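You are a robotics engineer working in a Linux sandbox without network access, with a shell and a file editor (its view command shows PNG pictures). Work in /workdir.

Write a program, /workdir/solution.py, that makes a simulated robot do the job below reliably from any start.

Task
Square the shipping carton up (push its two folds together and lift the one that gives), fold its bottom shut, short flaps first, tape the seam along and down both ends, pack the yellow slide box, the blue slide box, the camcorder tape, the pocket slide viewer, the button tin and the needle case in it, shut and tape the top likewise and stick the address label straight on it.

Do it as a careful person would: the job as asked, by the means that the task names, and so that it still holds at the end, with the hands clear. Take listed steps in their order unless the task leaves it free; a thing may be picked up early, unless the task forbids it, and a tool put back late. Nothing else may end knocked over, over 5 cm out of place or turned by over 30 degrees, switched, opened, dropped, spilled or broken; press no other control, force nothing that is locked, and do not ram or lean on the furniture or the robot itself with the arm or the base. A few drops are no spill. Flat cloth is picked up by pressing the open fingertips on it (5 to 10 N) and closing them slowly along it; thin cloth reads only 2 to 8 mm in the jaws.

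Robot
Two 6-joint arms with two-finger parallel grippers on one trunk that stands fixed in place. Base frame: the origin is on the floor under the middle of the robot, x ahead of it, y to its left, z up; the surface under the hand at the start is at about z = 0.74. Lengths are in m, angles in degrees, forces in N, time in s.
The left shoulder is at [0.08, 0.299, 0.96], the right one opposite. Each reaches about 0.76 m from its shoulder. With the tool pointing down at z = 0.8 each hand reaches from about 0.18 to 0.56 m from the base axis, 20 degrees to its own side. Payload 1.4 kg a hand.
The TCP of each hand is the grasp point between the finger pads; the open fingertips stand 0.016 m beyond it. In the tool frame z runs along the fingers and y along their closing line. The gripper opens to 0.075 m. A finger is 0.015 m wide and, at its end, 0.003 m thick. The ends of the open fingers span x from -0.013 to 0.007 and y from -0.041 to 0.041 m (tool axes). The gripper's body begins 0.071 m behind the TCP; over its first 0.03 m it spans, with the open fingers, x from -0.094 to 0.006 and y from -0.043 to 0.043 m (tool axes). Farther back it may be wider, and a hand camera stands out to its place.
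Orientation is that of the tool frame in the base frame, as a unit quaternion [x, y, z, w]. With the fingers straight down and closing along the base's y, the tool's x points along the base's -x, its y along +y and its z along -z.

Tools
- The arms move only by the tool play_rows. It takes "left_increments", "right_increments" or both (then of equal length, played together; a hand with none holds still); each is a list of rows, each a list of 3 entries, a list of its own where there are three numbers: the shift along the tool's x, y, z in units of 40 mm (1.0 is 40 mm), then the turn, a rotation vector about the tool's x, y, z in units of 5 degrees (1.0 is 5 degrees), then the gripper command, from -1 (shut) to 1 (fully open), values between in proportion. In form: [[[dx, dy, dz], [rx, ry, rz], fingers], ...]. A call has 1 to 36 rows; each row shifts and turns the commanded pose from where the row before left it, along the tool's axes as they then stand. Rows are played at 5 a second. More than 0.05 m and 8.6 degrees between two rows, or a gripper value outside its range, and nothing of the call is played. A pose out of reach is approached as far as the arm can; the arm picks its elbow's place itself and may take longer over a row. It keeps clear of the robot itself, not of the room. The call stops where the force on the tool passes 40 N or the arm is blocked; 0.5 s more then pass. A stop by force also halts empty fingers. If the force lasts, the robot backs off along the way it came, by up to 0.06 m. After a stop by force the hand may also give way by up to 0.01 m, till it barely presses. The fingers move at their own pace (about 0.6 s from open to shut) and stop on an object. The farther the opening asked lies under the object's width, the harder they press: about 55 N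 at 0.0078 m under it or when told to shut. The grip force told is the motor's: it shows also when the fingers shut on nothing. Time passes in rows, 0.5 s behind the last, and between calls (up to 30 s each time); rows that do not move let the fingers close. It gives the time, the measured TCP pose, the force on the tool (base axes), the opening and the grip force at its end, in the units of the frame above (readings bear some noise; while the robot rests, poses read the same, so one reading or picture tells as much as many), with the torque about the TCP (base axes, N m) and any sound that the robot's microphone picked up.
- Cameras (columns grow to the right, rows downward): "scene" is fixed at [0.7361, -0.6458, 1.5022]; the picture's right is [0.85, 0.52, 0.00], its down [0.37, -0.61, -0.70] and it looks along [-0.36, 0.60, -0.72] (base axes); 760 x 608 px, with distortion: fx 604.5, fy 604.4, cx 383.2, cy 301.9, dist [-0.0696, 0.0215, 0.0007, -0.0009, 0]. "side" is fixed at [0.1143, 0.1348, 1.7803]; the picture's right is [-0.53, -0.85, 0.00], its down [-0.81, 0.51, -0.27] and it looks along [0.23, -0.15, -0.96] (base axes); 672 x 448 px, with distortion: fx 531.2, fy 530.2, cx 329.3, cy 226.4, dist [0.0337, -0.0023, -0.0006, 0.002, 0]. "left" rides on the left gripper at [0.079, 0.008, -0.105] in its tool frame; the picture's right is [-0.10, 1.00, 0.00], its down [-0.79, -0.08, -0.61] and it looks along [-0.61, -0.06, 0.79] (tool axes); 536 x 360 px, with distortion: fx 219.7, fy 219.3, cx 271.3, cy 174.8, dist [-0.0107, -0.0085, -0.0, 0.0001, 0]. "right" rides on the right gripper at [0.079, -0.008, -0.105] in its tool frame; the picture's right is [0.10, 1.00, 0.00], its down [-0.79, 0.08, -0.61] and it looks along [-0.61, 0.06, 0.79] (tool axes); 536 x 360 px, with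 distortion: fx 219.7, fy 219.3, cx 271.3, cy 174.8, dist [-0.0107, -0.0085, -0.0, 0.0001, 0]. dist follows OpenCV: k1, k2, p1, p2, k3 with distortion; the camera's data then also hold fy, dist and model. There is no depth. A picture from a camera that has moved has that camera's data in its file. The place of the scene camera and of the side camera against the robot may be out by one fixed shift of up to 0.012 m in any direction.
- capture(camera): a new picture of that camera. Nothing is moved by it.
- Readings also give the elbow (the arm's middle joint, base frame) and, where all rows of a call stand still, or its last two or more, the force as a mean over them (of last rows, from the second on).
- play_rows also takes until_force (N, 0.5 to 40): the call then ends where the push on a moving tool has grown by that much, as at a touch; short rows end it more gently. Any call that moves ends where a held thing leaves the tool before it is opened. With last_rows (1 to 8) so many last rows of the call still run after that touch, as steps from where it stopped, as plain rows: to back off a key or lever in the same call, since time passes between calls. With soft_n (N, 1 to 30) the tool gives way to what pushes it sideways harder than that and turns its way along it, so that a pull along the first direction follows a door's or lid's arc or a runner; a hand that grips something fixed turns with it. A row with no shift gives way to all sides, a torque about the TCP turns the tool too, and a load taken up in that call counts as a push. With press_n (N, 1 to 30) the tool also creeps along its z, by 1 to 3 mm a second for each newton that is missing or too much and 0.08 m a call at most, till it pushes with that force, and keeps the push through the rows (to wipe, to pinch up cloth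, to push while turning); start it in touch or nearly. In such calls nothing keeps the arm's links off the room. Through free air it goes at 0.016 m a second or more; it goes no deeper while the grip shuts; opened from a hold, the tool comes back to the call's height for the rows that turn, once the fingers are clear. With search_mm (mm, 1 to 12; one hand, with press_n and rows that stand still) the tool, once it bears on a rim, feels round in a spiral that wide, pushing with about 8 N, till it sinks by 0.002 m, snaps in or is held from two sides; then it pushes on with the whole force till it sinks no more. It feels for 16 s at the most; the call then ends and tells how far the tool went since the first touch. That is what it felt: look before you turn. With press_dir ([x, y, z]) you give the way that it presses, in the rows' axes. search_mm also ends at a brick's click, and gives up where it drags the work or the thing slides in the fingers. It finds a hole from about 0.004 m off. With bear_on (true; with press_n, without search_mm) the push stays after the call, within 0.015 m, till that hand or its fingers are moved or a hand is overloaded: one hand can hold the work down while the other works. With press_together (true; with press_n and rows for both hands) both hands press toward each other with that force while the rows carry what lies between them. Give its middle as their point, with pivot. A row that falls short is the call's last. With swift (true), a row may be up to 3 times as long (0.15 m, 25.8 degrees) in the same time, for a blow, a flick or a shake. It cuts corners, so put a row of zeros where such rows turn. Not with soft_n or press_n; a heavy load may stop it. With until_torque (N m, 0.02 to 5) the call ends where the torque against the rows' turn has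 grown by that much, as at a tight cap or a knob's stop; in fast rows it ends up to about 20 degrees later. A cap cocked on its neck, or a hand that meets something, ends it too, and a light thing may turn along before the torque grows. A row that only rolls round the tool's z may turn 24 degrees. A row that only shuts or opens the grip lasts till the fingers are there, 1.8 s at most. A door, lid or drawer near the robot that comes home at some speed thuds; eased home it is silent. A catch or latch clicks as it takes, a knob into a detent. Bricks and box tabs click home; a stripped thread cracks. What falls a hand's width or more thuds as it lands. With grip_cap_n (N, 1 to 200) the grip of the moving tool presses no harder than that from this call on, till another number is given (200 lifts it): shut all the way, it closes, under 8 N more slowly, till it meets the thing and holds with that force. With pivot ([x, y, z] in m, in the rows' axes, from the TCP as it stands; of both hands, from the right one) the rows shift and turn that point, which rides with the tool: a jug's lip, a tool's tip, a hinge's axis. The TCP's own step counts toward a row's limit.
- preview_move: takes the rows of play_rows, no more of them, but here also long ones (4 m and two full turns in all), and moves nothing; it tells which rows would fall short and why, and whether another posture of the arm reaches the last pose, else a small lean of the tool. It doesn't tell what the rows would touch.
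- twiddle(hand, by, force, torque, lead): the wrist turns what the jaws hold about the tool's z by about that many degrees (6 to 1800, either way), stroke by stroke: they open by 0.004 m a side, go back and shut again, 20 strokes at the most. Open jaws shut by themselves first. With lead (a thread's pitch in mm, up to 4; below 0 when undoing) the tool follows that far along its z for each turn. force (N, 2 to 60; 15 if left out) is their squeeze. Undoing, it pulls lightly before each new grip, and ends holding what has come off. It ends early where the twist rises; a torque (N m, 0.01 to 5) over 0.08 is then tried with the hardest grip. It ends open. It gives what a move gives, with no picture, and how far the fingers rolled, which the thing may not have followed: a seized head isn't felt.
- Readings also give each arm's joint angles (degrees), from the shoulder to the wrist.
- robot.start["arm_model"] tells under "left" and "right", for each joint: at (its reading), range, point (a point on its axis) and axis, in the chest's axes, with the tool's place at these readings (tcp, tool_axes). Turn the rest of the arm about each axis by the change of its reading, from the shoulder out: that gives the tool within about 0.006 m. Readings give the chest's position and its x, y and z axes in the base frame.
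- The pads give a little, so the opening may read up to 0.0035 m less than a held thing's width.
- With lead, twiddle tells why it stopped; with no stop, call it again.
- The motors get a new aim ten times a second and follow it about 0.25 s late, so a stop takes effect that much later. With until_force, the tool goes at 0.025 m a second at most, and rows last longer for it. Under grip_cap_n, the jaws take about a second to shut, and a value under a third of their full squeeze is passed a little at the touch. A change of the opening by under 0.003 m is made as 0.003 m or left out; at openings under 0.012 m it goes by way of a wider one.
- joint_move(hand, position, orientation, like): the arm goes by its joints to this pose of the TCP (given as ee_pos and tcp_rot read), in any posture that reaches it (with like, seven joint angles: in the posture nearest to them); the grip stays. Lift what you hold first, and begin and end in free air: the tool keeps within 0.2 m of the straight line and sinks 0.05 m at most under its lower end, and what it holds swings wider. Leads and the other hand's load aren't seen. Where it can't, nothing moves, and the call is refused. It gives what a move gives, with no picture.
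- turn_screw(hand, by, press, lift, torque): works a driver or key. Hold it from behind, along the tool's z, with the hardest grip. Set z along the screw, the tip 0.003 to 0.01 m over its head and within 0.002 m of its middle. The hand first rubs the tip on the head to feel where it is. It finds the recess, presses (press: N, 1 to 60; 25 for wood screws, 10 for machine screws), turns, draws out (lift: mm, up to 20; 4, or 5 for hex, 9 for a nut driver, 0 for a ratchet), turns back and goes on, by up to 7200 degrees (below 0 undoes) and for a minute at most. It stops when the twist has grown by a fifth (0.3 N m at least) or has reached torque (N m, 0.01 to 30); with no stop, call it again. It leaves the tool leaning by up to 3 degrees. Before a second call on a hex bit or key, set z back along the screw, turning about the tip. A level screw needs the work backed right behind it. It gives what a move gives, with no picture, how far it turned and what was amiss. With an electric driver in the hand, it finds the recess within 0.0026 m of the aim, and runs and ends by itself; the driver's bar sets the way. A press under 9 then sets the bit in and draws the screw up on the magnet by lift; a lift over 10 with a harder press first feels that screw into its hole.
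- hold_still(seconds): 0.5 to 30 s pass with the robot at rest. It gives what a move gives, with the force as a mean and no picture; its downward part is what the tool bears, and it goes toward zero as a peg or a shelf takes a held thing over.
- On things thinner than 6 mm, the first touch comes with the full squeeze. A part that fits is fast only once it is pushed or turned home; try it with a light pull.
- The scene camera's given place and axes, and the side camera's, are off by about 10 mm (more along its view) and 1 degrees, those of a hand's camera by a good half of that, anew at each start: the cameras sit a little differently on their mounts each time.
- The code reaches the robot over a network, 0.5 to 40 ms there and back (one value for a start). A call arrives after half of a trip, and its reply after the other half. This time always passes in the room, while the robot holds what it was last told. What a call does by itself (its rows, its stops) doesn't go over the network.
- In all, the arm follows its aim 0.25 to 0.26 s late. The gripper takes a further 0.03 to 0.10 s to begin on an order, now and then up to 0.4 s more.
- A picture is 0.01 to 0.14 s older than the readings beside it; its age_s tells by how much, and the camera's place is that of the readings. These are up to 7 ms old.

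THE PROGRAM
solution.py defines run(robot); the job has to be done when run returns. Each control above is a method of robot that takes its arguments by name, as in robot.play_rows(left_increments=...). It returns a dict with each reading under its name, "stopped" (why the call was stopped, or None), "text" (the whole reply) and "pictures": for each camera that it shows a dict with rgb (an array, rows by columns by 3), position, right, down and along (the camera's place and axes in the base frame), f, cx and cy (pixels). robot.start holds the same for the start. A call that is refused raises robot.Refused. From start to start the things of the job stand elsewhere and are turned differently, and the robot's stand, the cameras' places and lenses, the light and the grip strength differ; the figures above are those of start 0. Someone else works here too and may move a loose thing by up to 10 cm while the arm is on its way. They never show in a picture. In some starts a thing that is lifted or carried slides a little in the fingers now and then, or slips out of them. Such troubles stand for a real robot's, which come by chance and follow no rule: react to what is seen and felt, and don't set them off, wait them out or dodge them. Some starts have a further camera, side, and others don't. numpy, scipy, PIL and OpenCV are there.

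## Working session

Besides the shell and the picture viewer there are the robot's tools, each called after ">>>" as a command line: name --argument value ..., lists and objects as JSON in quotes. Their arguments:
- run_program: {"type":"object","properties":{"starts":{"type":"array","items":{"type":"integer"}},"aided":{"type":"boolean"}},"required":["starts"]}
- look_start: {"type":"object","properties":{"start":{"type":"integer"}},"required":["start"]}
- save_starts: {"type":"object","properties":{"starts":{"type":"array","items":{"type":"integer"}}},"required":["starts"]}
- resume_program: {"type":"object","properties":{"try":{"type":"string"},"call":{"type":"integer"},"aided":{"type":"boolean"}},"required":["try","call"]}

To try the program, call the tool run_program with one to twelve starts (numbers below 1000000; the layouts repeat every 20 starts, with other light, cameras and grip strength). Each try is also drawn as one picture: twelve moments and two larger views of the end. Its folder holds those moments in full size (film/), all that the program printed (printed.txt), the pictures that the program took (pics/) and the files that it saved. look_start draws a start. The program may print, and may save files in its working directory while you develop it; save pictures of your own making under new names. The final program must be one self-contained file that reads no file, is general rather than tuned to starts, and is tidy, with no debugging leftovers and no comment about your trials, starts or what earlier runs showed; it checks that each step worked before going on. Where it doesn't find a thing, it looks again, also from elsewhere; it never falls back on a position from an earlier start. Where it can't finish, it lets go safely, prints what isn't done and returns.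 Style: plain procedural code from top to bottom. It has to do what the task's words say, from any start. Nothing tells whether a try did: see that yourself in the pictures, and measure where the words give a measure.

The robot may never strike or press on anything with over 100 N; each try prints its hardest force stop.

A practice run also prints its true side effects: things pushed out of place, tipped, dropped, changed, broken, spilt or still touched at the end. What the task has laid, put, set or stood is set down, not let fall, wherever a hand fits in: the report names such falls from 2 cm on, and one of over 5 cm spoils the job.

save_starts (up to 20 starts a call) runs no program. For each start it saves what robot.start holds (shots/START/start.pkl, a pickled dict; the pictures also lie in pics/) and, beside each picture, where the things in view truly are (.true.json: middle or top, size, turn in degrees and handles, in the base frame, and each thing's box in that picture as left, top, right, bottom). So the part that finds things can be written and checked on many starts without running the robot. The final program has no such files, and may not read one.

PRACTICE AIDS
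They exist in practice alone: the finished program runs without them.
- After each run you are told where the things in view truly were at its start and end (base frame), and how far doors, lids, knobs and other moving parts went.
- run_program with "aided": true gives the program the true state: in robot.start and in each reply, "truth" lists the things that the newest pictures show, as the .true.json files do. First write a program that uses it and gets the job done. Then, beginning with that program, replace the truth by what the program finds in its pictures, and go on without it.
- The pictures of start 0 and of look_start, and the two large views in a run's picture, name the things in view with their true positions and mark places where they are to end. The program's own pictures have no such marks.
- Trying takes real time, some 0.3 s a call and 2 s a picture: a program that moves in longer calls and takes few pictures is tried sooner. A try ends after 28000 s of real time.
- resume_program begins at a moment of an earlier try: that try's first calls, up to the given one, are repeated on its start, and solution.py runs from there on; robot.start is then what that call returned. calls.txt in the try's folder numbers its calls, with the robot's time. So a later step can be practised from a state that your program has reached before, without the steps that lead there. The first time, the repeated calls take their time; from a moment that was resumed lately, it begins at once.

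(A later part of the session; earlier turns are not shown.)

View /workdir/v/m.png

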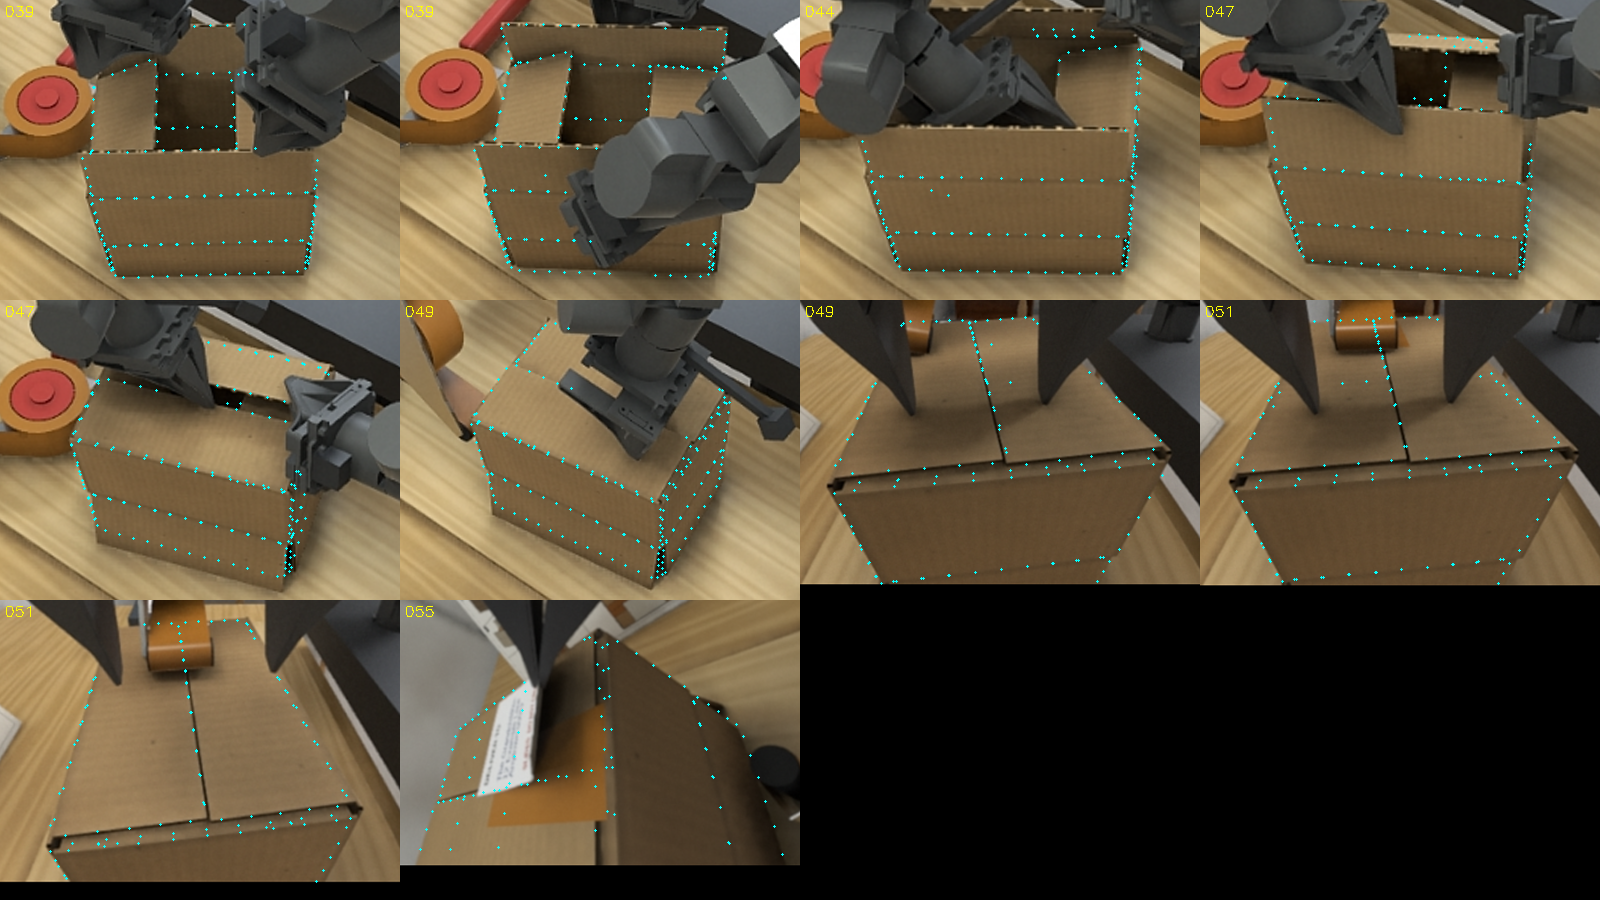

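```bash
cd /workdir && ls && wc -l src/*.py exp/j1.py tools/*.py && cat src/kin.py src/arm.py
```

```text
exp
pics
runs
shots
solution.py
src
start0
tools
v
    20 src/aid.py
   299 src/arm.py
    97 src/dbg.py
   124 src/find.py
   367 src/job.py
   102 src/kin.py
    91 src/model.py
   189 src/see.py
    24 exp/j1.py
    22 tools/body.py
    50 tools/dry.py
    16 tools/fit1.py
    46 tools/fit2.py
     4 tools/fit3.py
    50 tools/fit4.py
    53 tools/fit5.py
    21 tools/guard.py
    30 tools/guard2.py
    15 tools/lay.py
    56 tools/lib.py
    12 tools/mk.py
    16 tools/mont.py
     5 tools/rep.py
   154 tools/sfm.py
    13 tools/sv.py
    20 tools/trk.py
  1896 total
import numpy as np
import cv2
from scipy.spatial.transform import Rotation as Rot
from scipy.optimize import least_squares

HANDS = ('left', 'right')
SIDE = {'left': 1.0, 'right': -1.0}
X, Y, Z = np.eye(3)
DOWN = np.diag([-1.0, 1.0, -1.0])
LIMITS = np.array([[-148, 148], [-88, 118], [-70, 85], [-88, 88], [-88, 88], [-118, 118]], float)
LINKS = np.array([[0.02, 0, 0], [0, 0, 0.264], [0.245, 0, 0.06], [0.074, 0, 0], [0.1663, 0, 0], [0, 0, -0.044]])
AXES = (Z, Y, Y, Y, Z, X)
TOOL_AT_ZERO = np.array([[0, 0, 1.0], [0, 1, 0], [-1, 0, 0]])


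def vec(*a):
    return np.array(a, float)


def unit(v):
    return np.asarray(v, float) / np.linalg.norm(v)


def turn(axis, degrees):
    """Rotation by the axis' length times the degrees, of which there may be many."""
    if np.ndim(degrees) == 0:
        return cv2.Rodrigues(np.asarray(axis, float) * np.radians(degrees))[0]
    return Rot.from_rotvec(np.outer(degrees, axis), degrees=True).as_matrix().reshape(*np.shape(degrees), 3, 3)


def rotvec(R):
    return np.degrees(Rot.from_matrix(R).as_rotvec())


def frame(p, R=np.eye(3)):
    T = np.zeros(np.broadcast_shapes(np.shape(p)[:-1], R.shape[:-2]) + (4, 4))
    T[..., :3, :3], T[..., :3, 3], T[..., 3, 3] = R, p, 1
    return T


def inverse(T):
    return frame(-T[:3, :3].T @ T[:3, 3], T[:3, :3].T)


def apply(T, points):
    return np.asarray(points, float) @ T[:3, :3].T + T[:3, 3]


def joints_of(reply, hand):
    q, s = reply[hand + '_joint angles'], -SIDE[hand]
    return vec(s * q[0], q[1], q[3] - 90, q[4], -s * (q[5] - 90), s * q[6])


def chain(hand, q):
    """Tool frame, joint points and joint axes for the joint angles q."""
    R = turn(Z, 0 * q[..., 0])
    p = R @ vec(0.06, 0.3 * SIDE[hand], 0.96)
    points, axes = [], []
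    for k, (axis, link) in enumerate(zip(AXES, LINKS)):
        points.append(p)
        axes.append(R @ axis)
        R = R @ turn(axis, q[..., k])
        p = p + R @ link
    return frame(p, R @ TOOL_AT_ZERO), np.stack(points, -2), np.stack(axes, -2)


def forward(hand, q):
    return chain(hand, q)[0]


def angle_of(y, x):
    return np.degrees(np.arctan2(y, x))


def joints_for(hand, T):
    """Joint angles, elbow up, that put the tool at T."""
    T = np.asarray(T)
    w = T[..., :3, :] @ vec(-0.044, 0, -0.1663, 1) - vec(0.06, 0.3 * SIDE[hand], 0.96)
    a1 = angle_of(w[..., 1], w[..., 0])
    z = (turn(Z, -a1) @ T[..., :3, :3])[..., 2]
    pitch = (angle_of(-z[..., 2], z[..., 0]) + 90) % 360 - 90
    a5 = np.degrees(np.arcsin(np.clip(z[..., 1], -1, 1)))
    r = np.hypot(w[..., 0], w[..., 1]) - 0.02 - 0.074 * np.cos(np.radians(pitch))
    h = w[..., 2] + 0.074 * np.sin(np.radians(pitch))
    upper, fore = 0.264, np.hypot(0.245, 0.06)
    fold = (r * r + h * h - upper ** 2 - fore ** 2) / (2 * upper * fore)
    bend = np.arccos(np.clip(fold, -1, 1))
    a2 = angle_of(r, h) - angle_of(fore * np.sin(bend), upper + fore * np.cos(bend))
    a3 = np.degrees(bend) - angle_of(0.245, 0.06)
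    rest = np.swapaxes(turn(Z, a1) @ turn(Y, pitch) @ turn(Z, a5), -1, -2) @ T[..., :3, :3]
    return np.stack([a1, a2, a3, pitch - a2 - a3, a5, angle_of(rest[..., 2, 1], rest[..., 1, 1])], -1)


def margin(hand, T):
    """Degrees that the nearest joint has left at the pose T."""
    q = joints_for(hand, T)
    return np.minimum(q - LIMITS[:, 0], LIMITS[:, 1] - q).min(-1)


def aim(yaw=0.0, lean=0.0, roll=0.0):
    """Tool axes: fingers leant from straight down toward the heading yaw, then rolled."""
    return turn(Z, yaw) @ turn(Y, -lean) @ DOWN @ turn(Z, roll)


# ---------------------------------------------------------------- moving the arms

MASSES = (0.12, 1.3, 0.85, 0.46, 0.37, 0.7)
FLEX = vec(0.05, 0.068, 0.02, 0.21, 0.18, 0.2)
PLAY = vec(0, 0.2, 0.17, 0.13, 0.12, 0)
DRAG = vec(0.57, 0.065, 0.04, 0.03, 0.14, 0.11)
FRICTION = vec(0.25, 0.6, 0.7, 0.55, 0.4, 0.4)
STIFFNESS = vec(80, 80, 80, 10, 10, 10)
OPEN, SHUT = 1.0, -1.0
S = {}


class Failed(Exception):
    pass


def reading(reply, hand):
    return frame(reply[hand + '_ee_pos'], Rot.from_quat(reply[hand + '_tcp_rot']).as_matrix())


def begin(robot):
    S.update(robot=robot, reply=robot.start, fixed={}, mount={}, solids={}, carried={})
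    S['command'] = {h: reading(robot.start, h) for h in HANDS}
    S['goal'] = {h: reading(robot.start, h) for h in HANDS}
    S['grip'] = {h: OPEN for h in HANDS}
    S['push'] = {h: np.zeros(3) for h in HANDS}
    S['contact'] = {h: vec(0, 0, 0.016) for h in HANDS}
    S['load'] = {h: (np.zeros(3), np.zeros(3)) for h in HANDS}
    for key in ('offset', 'lead', 'way'):
        S[key] = {h: np.zeros(6) for h in HANDS}


def droop(hand, q):
    """How far the links give under their own weight, unseen by the motors."""
    T, P, A = chain(hand, q)
    middles = np.array([P[1], (P[1] + P[2]) / 2, (P[2] + P[3]) / 2, P[3] * 0.25 + P[4] * 0.75,
                        P[4] + 0.035 * T[:3, 2], P[4] + 0.08 * T[:3, 2]])
    arms = np.array([np.array(MASSES[j:]) @ (middles[j:] - P[j]) for j in range(6)])
    torque = (np.cross(arms, -9.81 * Z) * A).sum(1)
    return FLEX * torque + PLAY * np.tanh(torque / 0.1)


def link_angles(hand):
    """The joint angles behind the gears, but for the encoders' offsets."""
    q = (joints_of(S['reply'], hand) + joints_for(hand, reading(S['reply'], hand))) / 2
    if abs(q - joints_of(S['reply'], hand)).max() > 0.3:
        q = joints_of(S['reply'], hand)
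    behind = q - joints_for(hand, S['command'][hand])
    trail = np.clip(behind, -1.5 * FRICTION, 1.5 * FRICTION)
    return q + droop(hand, q) + DRAG * trail + FLEX * STIFFNESS * np.radians(behind - trail)


def pose(hand):
    return forward(hand, link_angles(hand) + S['offset'][hand])


def width(hand):
    return S['reply'][hand + '_width']


def opening(metres):
    return float(np.clip(metres / 0.0375 - 1, -1, 1))


def between(A, B, share):
    return frame(A[:3, 3] + share * (B[:3, 3] - A[:3, 3]), A[:3, :3] @ turn(rotvec(A[:3, :3].T @ B[:3, :3]), share))


def distance(A, B):
    return np.linalg.norm(A[:3, 3] - B[:3, 3]), np.linalg.norm(rotvec(A[:3, :3].T @ B[:3, :3]))


def play(commands, **options):
    """Send the commanded poses of one or both hands as rows."""
    count = len(next(iter(commands.values())))
    for first in range(0, count, 36):
        rows = {}
        for hand, poses in commands.items():
            rows[hand + '_increments'] = []
            for T, grip in poses[first:first + 36]:
                step = inverse(S['command'][hand]) @ T
                rows[hand + '_increments'].append(
                    [(step[:3, 3] / 0.04).tolist(), (rotvec(step[:3, :3]) / 5).tolist(), float(grip)])
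                S['command'][hand], S['grip'][hand] = T, grip
        S['reply'] = S['robot'].play_rows(**rows, **options)
        short = [hand for hand in commands if f'{hand} hand out of reach' in S['reply']['text']]
        stopped = S['reply']['stopped']
        for hand in commands if stopped else short:
            S['command'][hand] = reading(S['reply'], hand)
            if not stopped:
                anchor(hand)
            S['lead'][hand], S['way'][hand] = np.zeros(6), np.zeros(6)
            S['goal'][hand], S['push'][hand] = pose(hand), np.zeros(3)
        if stopped or short:
            return stopped or 'out of reach'
    return None


def anchor(hand):
    """Make the robot's commanded pose the one kept here."""
    T = S['command'][hand]
    S['reply'] = S['robot'].joint_move(hand=hand, position=T[:3, 3].tolist(), like=S['reply'][hand + '_joint angles'],
                                       orientation=Rot.from_matrix(T[:3, :3]).as_quat().tolist())


def give(hand, q, force, at):
    """The degrees by which the joints' aims must lead for the hand to push with the force at a point of the tool."""
    T, P, A = chain(hand, q)
    return (np.cross(apply(T, at) - P, force) * A).sum(1) * (np.degrees(1 / STIFFNESS) + FLEX)


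def move(paths, speed=0.2, spin=36.0, grip=None, push=None, wait=0, least=1, **options):
    """Take the hands together through their lists of true poses."""
    paths = {h: [p] if isinstance(p, np.ndarray) and p.ndim == 2 else list(p) for h, p in paths.items()}
    legs = max(len(p) for p in paths.values())
    paths = {h: [S['goal'][h]] + p + p[-1:] * (legs - len(p)) for h, p in paths.items()}
    commands = {h: [] for h in paths}
    last = {h: (joints_for(h, S['goal'][h]), S['command'][h]) for h in paths}
    push = {h: np.asarray((push or {}).get(h, np.zeros(3)), float) for h in paths}
    for leg in range(legs):
        far, angle = np.max([distance(p[leg], p[leg + 1]) for p in paths.values()], 0)
        count = int(max(least, np.ceil(5 * far / speed - 0.05), np.ceil(5 * angle / spin - 0.05)))
        for i in range(count):
            aims = {}
            for h, p in paths.items():
                q = joints_for(h, between(p[leg], p[leg + 1], (i + 1) / count))
                if np.any(q < LIMITS[:, 0] - 8) or np.any(q > LIMITS[:, 1] + 8) or q[2] < -76:
                    raise Failed(f'the {h} arm cannot reach a pose on its way (joints {q.round()})')
                S['way'][h] = np.clip(S['way'][h] + (q - last[h][0]) / 0.4, -1, 1)
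                force = S['push'][h] + (push[h] - S['push'][h]) * (leg + (i + 1) / count) / legs
                motor = (q - S['offset'][h] - droop(h, q) + S['lead'][h] + FRICTION * S['way'][h]
                         + give(h, q, force, S['contact'][h]) + give(h, q, *S['load'][h]))
                aims[h] = q, forward(h, np.clip(motor, LIMITS[:, 0] + 0.5, LIMITS[:, 1] - 0.5))
            far, angle = np.max([distance(last[h][1], aims[h][1]) for h in paths], 0)
            parts = int(max(1, np.ceil(far / 0.049), np.ceil(angle / 8.5)))
            for h in paths:
                fingers = S['grip'][h] if grip is None else grip.get(h, S['grip'][h])
                commands[h] += [(between(last[h][1], aims[h][1], (k + 1) / parts), fingers) for k in range(parts)]
            last = aims
    for h, p in paths.items():
        S['goal'][h], S['push'][h] = p[-1], push[h]
        commands[h] += commands[h][-1:] * wait
    stopped = play(commands, **options)
    if stopped and 'left the tool' in stopped and not S['carried']:
        return move({h: p[-1] for h, p in paths.items()}, speed, spin, grip, push, wait, least, **options)
    return stopped


def settle(hands, within=0.0015, tries=5):
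    """Take out what the soft joints fall short of the goal."""
    for _ in range(tries):
        short = {h: S['goal'][h][:3, 3] - pose(h)[:3, 3] for h in hands}
        off = [h for h in hands if np.any(abs(short[h]) > within)]
        if not off:
            return
        for h in off:
            beyond = shifted(S['goal'][h], np.clip(short[h], -0.008, 0.008))
            S['lead'][h] = S['lead'][h] + joints_for(h, beyond) - joints_for(h, S['goal'][h])
        move({h: S['goal'][h] for h in off})


def force_for(hand, lead):
    """The force at the hand's point of contact that comes of the joints' aims leading by these degrees."""
    T, P, A = chain(hand, joints_for(hand, pose(hand)))
    unit_leads = np.cross(A, apply(T, S['contact'][hand]) - P) * (np.degrees(1 / STIFFNESS) + FLEX)[:, None]
    return np.linalg.lstsq(unit_leads / FRICTION[:, None], lead / FRICTION, rcond=None)[0]


def track(paths, most=16.0, **options):
    """Take the hands pose by pose against a resistance, each time making up for what they fell short."""
    paths = {h: [p] if isinstance(p, np.ndarray) and p.ndim == 2 else list(p) for h, p in paths.items()}
    for k in range(max(len(p) for p in paths.values())):
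        stopped = move({h: p[min(k, len(p) - 1)] for h, p in paths.items()}, **options)
        if stopped:
            return stopped
        for h in paths:
            pressed = S['push'][h] / (np.linalg.norm(S['push'][h]) + 1e-9)
            beyond = apply(pose(h), S['contact'][h]) - apply(S['goal'][h], S['contact'][h])
            wanted = shifted(S['goal'][h], pressed * np.clip(pressed @ beyond, -0.012, 0.006))
            lead = S['lead'][h] + 0.9 * (joints_for(h, wanted) - joints_for(h, pose(h)))
            S['lead'][h] = lead * min(1, most / (np.linalg.norm(force_for(h, lead)) + 1e-9))
    return None


def go(hand, path, grip=None, exact=False, **options):
    stopped = move({hand: path}, grip=None if grip is None else {hand: grip}, **options)
    if exact and not stopped:
        settle([hand])
    return stopped


def fingers(hand, grip, **options):
    return play({hand: [(S['command'][hand], grip)] * 2}, **options)


def relax(hand):
    S['lead'][hand] = np.zeros(6)


def shifted(T, *by):
    return frame(T[:3, 3] + np.ravel(by), T[:3, :3])


def tip(point, R, at=(0, 0, 0.016)):
    """The pose that has the fingertips, or another spot of the tool, at the point."""
    return frame(np.asarray(point) - R @ at, R)


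def swing(goals, grip=None, **options):
    """Go through free air by the joints' shortest way."""
    paths = {}
    for h, T in goals.items():
        a, b = joints_for(h, S['goal'][h]), joints_for(h, T)
        paths[h] = a, b
    count = int(max(abs(b - a).max() for a, b in paths.values()) / 14) + 1
    return move({h: [forward(h, q) for q in np.linspace(a, b, count + 1)[1:]] for h, (a, b) in paths.items()},
                grip=grip, **options)


# ---------------------------------------------------------------- keeping clear

PARK = {h: frame([0.27, 0.30 * SIDE[h], 1.07], aim(0, 25)) for h in HANDS}
STAND = [(frame([0, 0, 0.77]), (0.165, 0.42, 0.075)), (frame([0, 0, 1.1]), (0.035, 0.035, 0.4)),
         (frame([0.5, 0, 0.649]), (0.5, 1, 0.1))]


def balls(hand, q, gap):
    """Middles and radii of balls that stand for the arm, its hand with the jaws so far apart, and its load."""
    T, P, A = chain(hand, q)
    tool = [(x, s * (gap / 2 + y), z, r) for x, y, z, r in (
        (0, 0, 0.011, 0.005), (-0.004, 0.002, -0.004, 0.008), (-0.008, 0.004, -0.022, 0.012),
        (-0.006, 0.012, -0.052, 0.015), (-0.03, 0.008, -0.045, 0.014), (-0.056, 0.012, -0.06, 0.015)) for s in (-1, 1)]
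    tool += [(x, y, -0.086, 0.019) for x in (-0.01, -0.044, -0.078) for y in (-0.03, 0, 0.03)]
    tool += [(0.079, 0.008 * SIDE[hand], -0.11, 0.021), (0.045, 0, -0.12, 0.01), (0.015, 0, -0.13, 0.01),
             (-0.044, 0, -0.125, 0.033), *S['carried'].get(hand, ())]
    tool = np.array(tool)
    elbow, wrist, middle, up = P[..., 2, :], P[..., 3, :], P[..., 4, :], A[..., 4, :]
    arm = np.stack([*np.linspace(elbow, wrist, 7), (P[..., 1, :] + elbow) / 2, middle, middle + 0.06 * up,
                    (wrist + middle) / 2 + 0.035 * up], -2)
    tips = tool[:, :3] @ np.swapaxes(T[..., :3, :3], -1, -2) + T[..., None, :3, 3]
    return np.concatenate([tips, arm], -2), np.r_[tool[:, 3], np.full(11, 0.038)]


def apart(first, second):
    (a, ra), (b, rb) = first, second
    squares = (a * a).sum(-1)[..., None] + (b * b).sum(-1)[..., None, :] - 2 * a @ np.swapaxes(b, -1, -2)
    return (np.sqrt(abs(squares)) - ra[:, None] - rb).min((-1, -2))


def room(spheres, solids, skip=0):
    """How far the balls, but for the first few, are from the boxes (frame, half sizes)."""
    least = np.ones(spheres[0].shape[:-2])
    for T, half in solids:
        out = abs((spheres[0] - T[:3, 3]) @ T[:3, :3]) - half
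        gaps = np.linalg.norm(np.maximum(out, 0), axis=-1) + np.minimum(out.max(-1), 0) - spheres[1]
        least = np.minimum(least, gaps[..., skip:].min(-1))
    return least


def travel(hand, goal, grip=None, speed=0.22, spin=40.0):
    """Go to the goal by the joints, as high and far round as it takes to keep clear."""
    mate = HANDS[hand == 'left']
    other = balls(mate, joints_for(mate, S['goal'][mate]), width(mate))
    gap = max(width(hand), 0 if grip is None else (grip + 1) * 0.0375)
    a, b = joints_for(hand, S['goal'][hand]), joints_for(hand, goal)

    def raised(q, by):
        return np.clip(q + by * vec(0, -0.7, -0.3, 0.6, 0, 0), LIMITS[:, 0] + 4, LIMITS[:, 1] - 4) if by else q

    def cost(p, q):
        far = abs((q - p) * vec(1, 1, 1, 0.6, 0.5, 0.3)).max()
        swept = balls(hand, np.linspace(p, q, int(far / 2) + 2), gap)
        free = np.minimum(apart(swept, other), room(swept, STAND + list(S['solids'].values())))
        return far * (1 + np.mean((np.maximum(0.03 - free, 0) / 0.01) ** 3)) + 2

    nodes = [a, b] + [raised(q, by) for q in (a, b, (a + b) / 2) for by in (8, 20, 36)] + [joints_for(hand, PARK[hand])]
    routes, done = {0: (0.0, [0])}, set()
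    while 1 not in done:
        i = min(routes.keys() - done, key=routes.get)
        done.add(i)
        for j in set(range(len(nodes))) - done if i != 1 else ():
            routes[j] = min(routes.get(j, (np.inf, [])), (routes[i][0] + cost(nodes[i], nodes[j]), routes[i][1] + [j]))
    route = [nodes[i] for i in routes[1][1]]
    relax(hand)
    return go(hand, [forward(hand, k) for p, q in zip(route, route[1:])
                     for k in np.linspace(p, q, int(abs(q - p).max() / 14) + 2)[1:]], grip, speed=speed, spin=spin)


def shortage(share):
    return 3 * np.maximum(1 - share, 0) ** 2


def merit(hand, paths, solids, gap=0.0):
    """What each of many paths (path, step, 4, 4) is worth by the reach and the room that it leaves."""
    swept = balls(hand, joints_for(hand, paths), gap)
    free = np.minimum(room(swept, solids), room(swept, STAND, 6)).min(1)
    return -shortage(margin(hand, paths).min(1) / 12) - shortage((free + 0.004) / 0.012)
```

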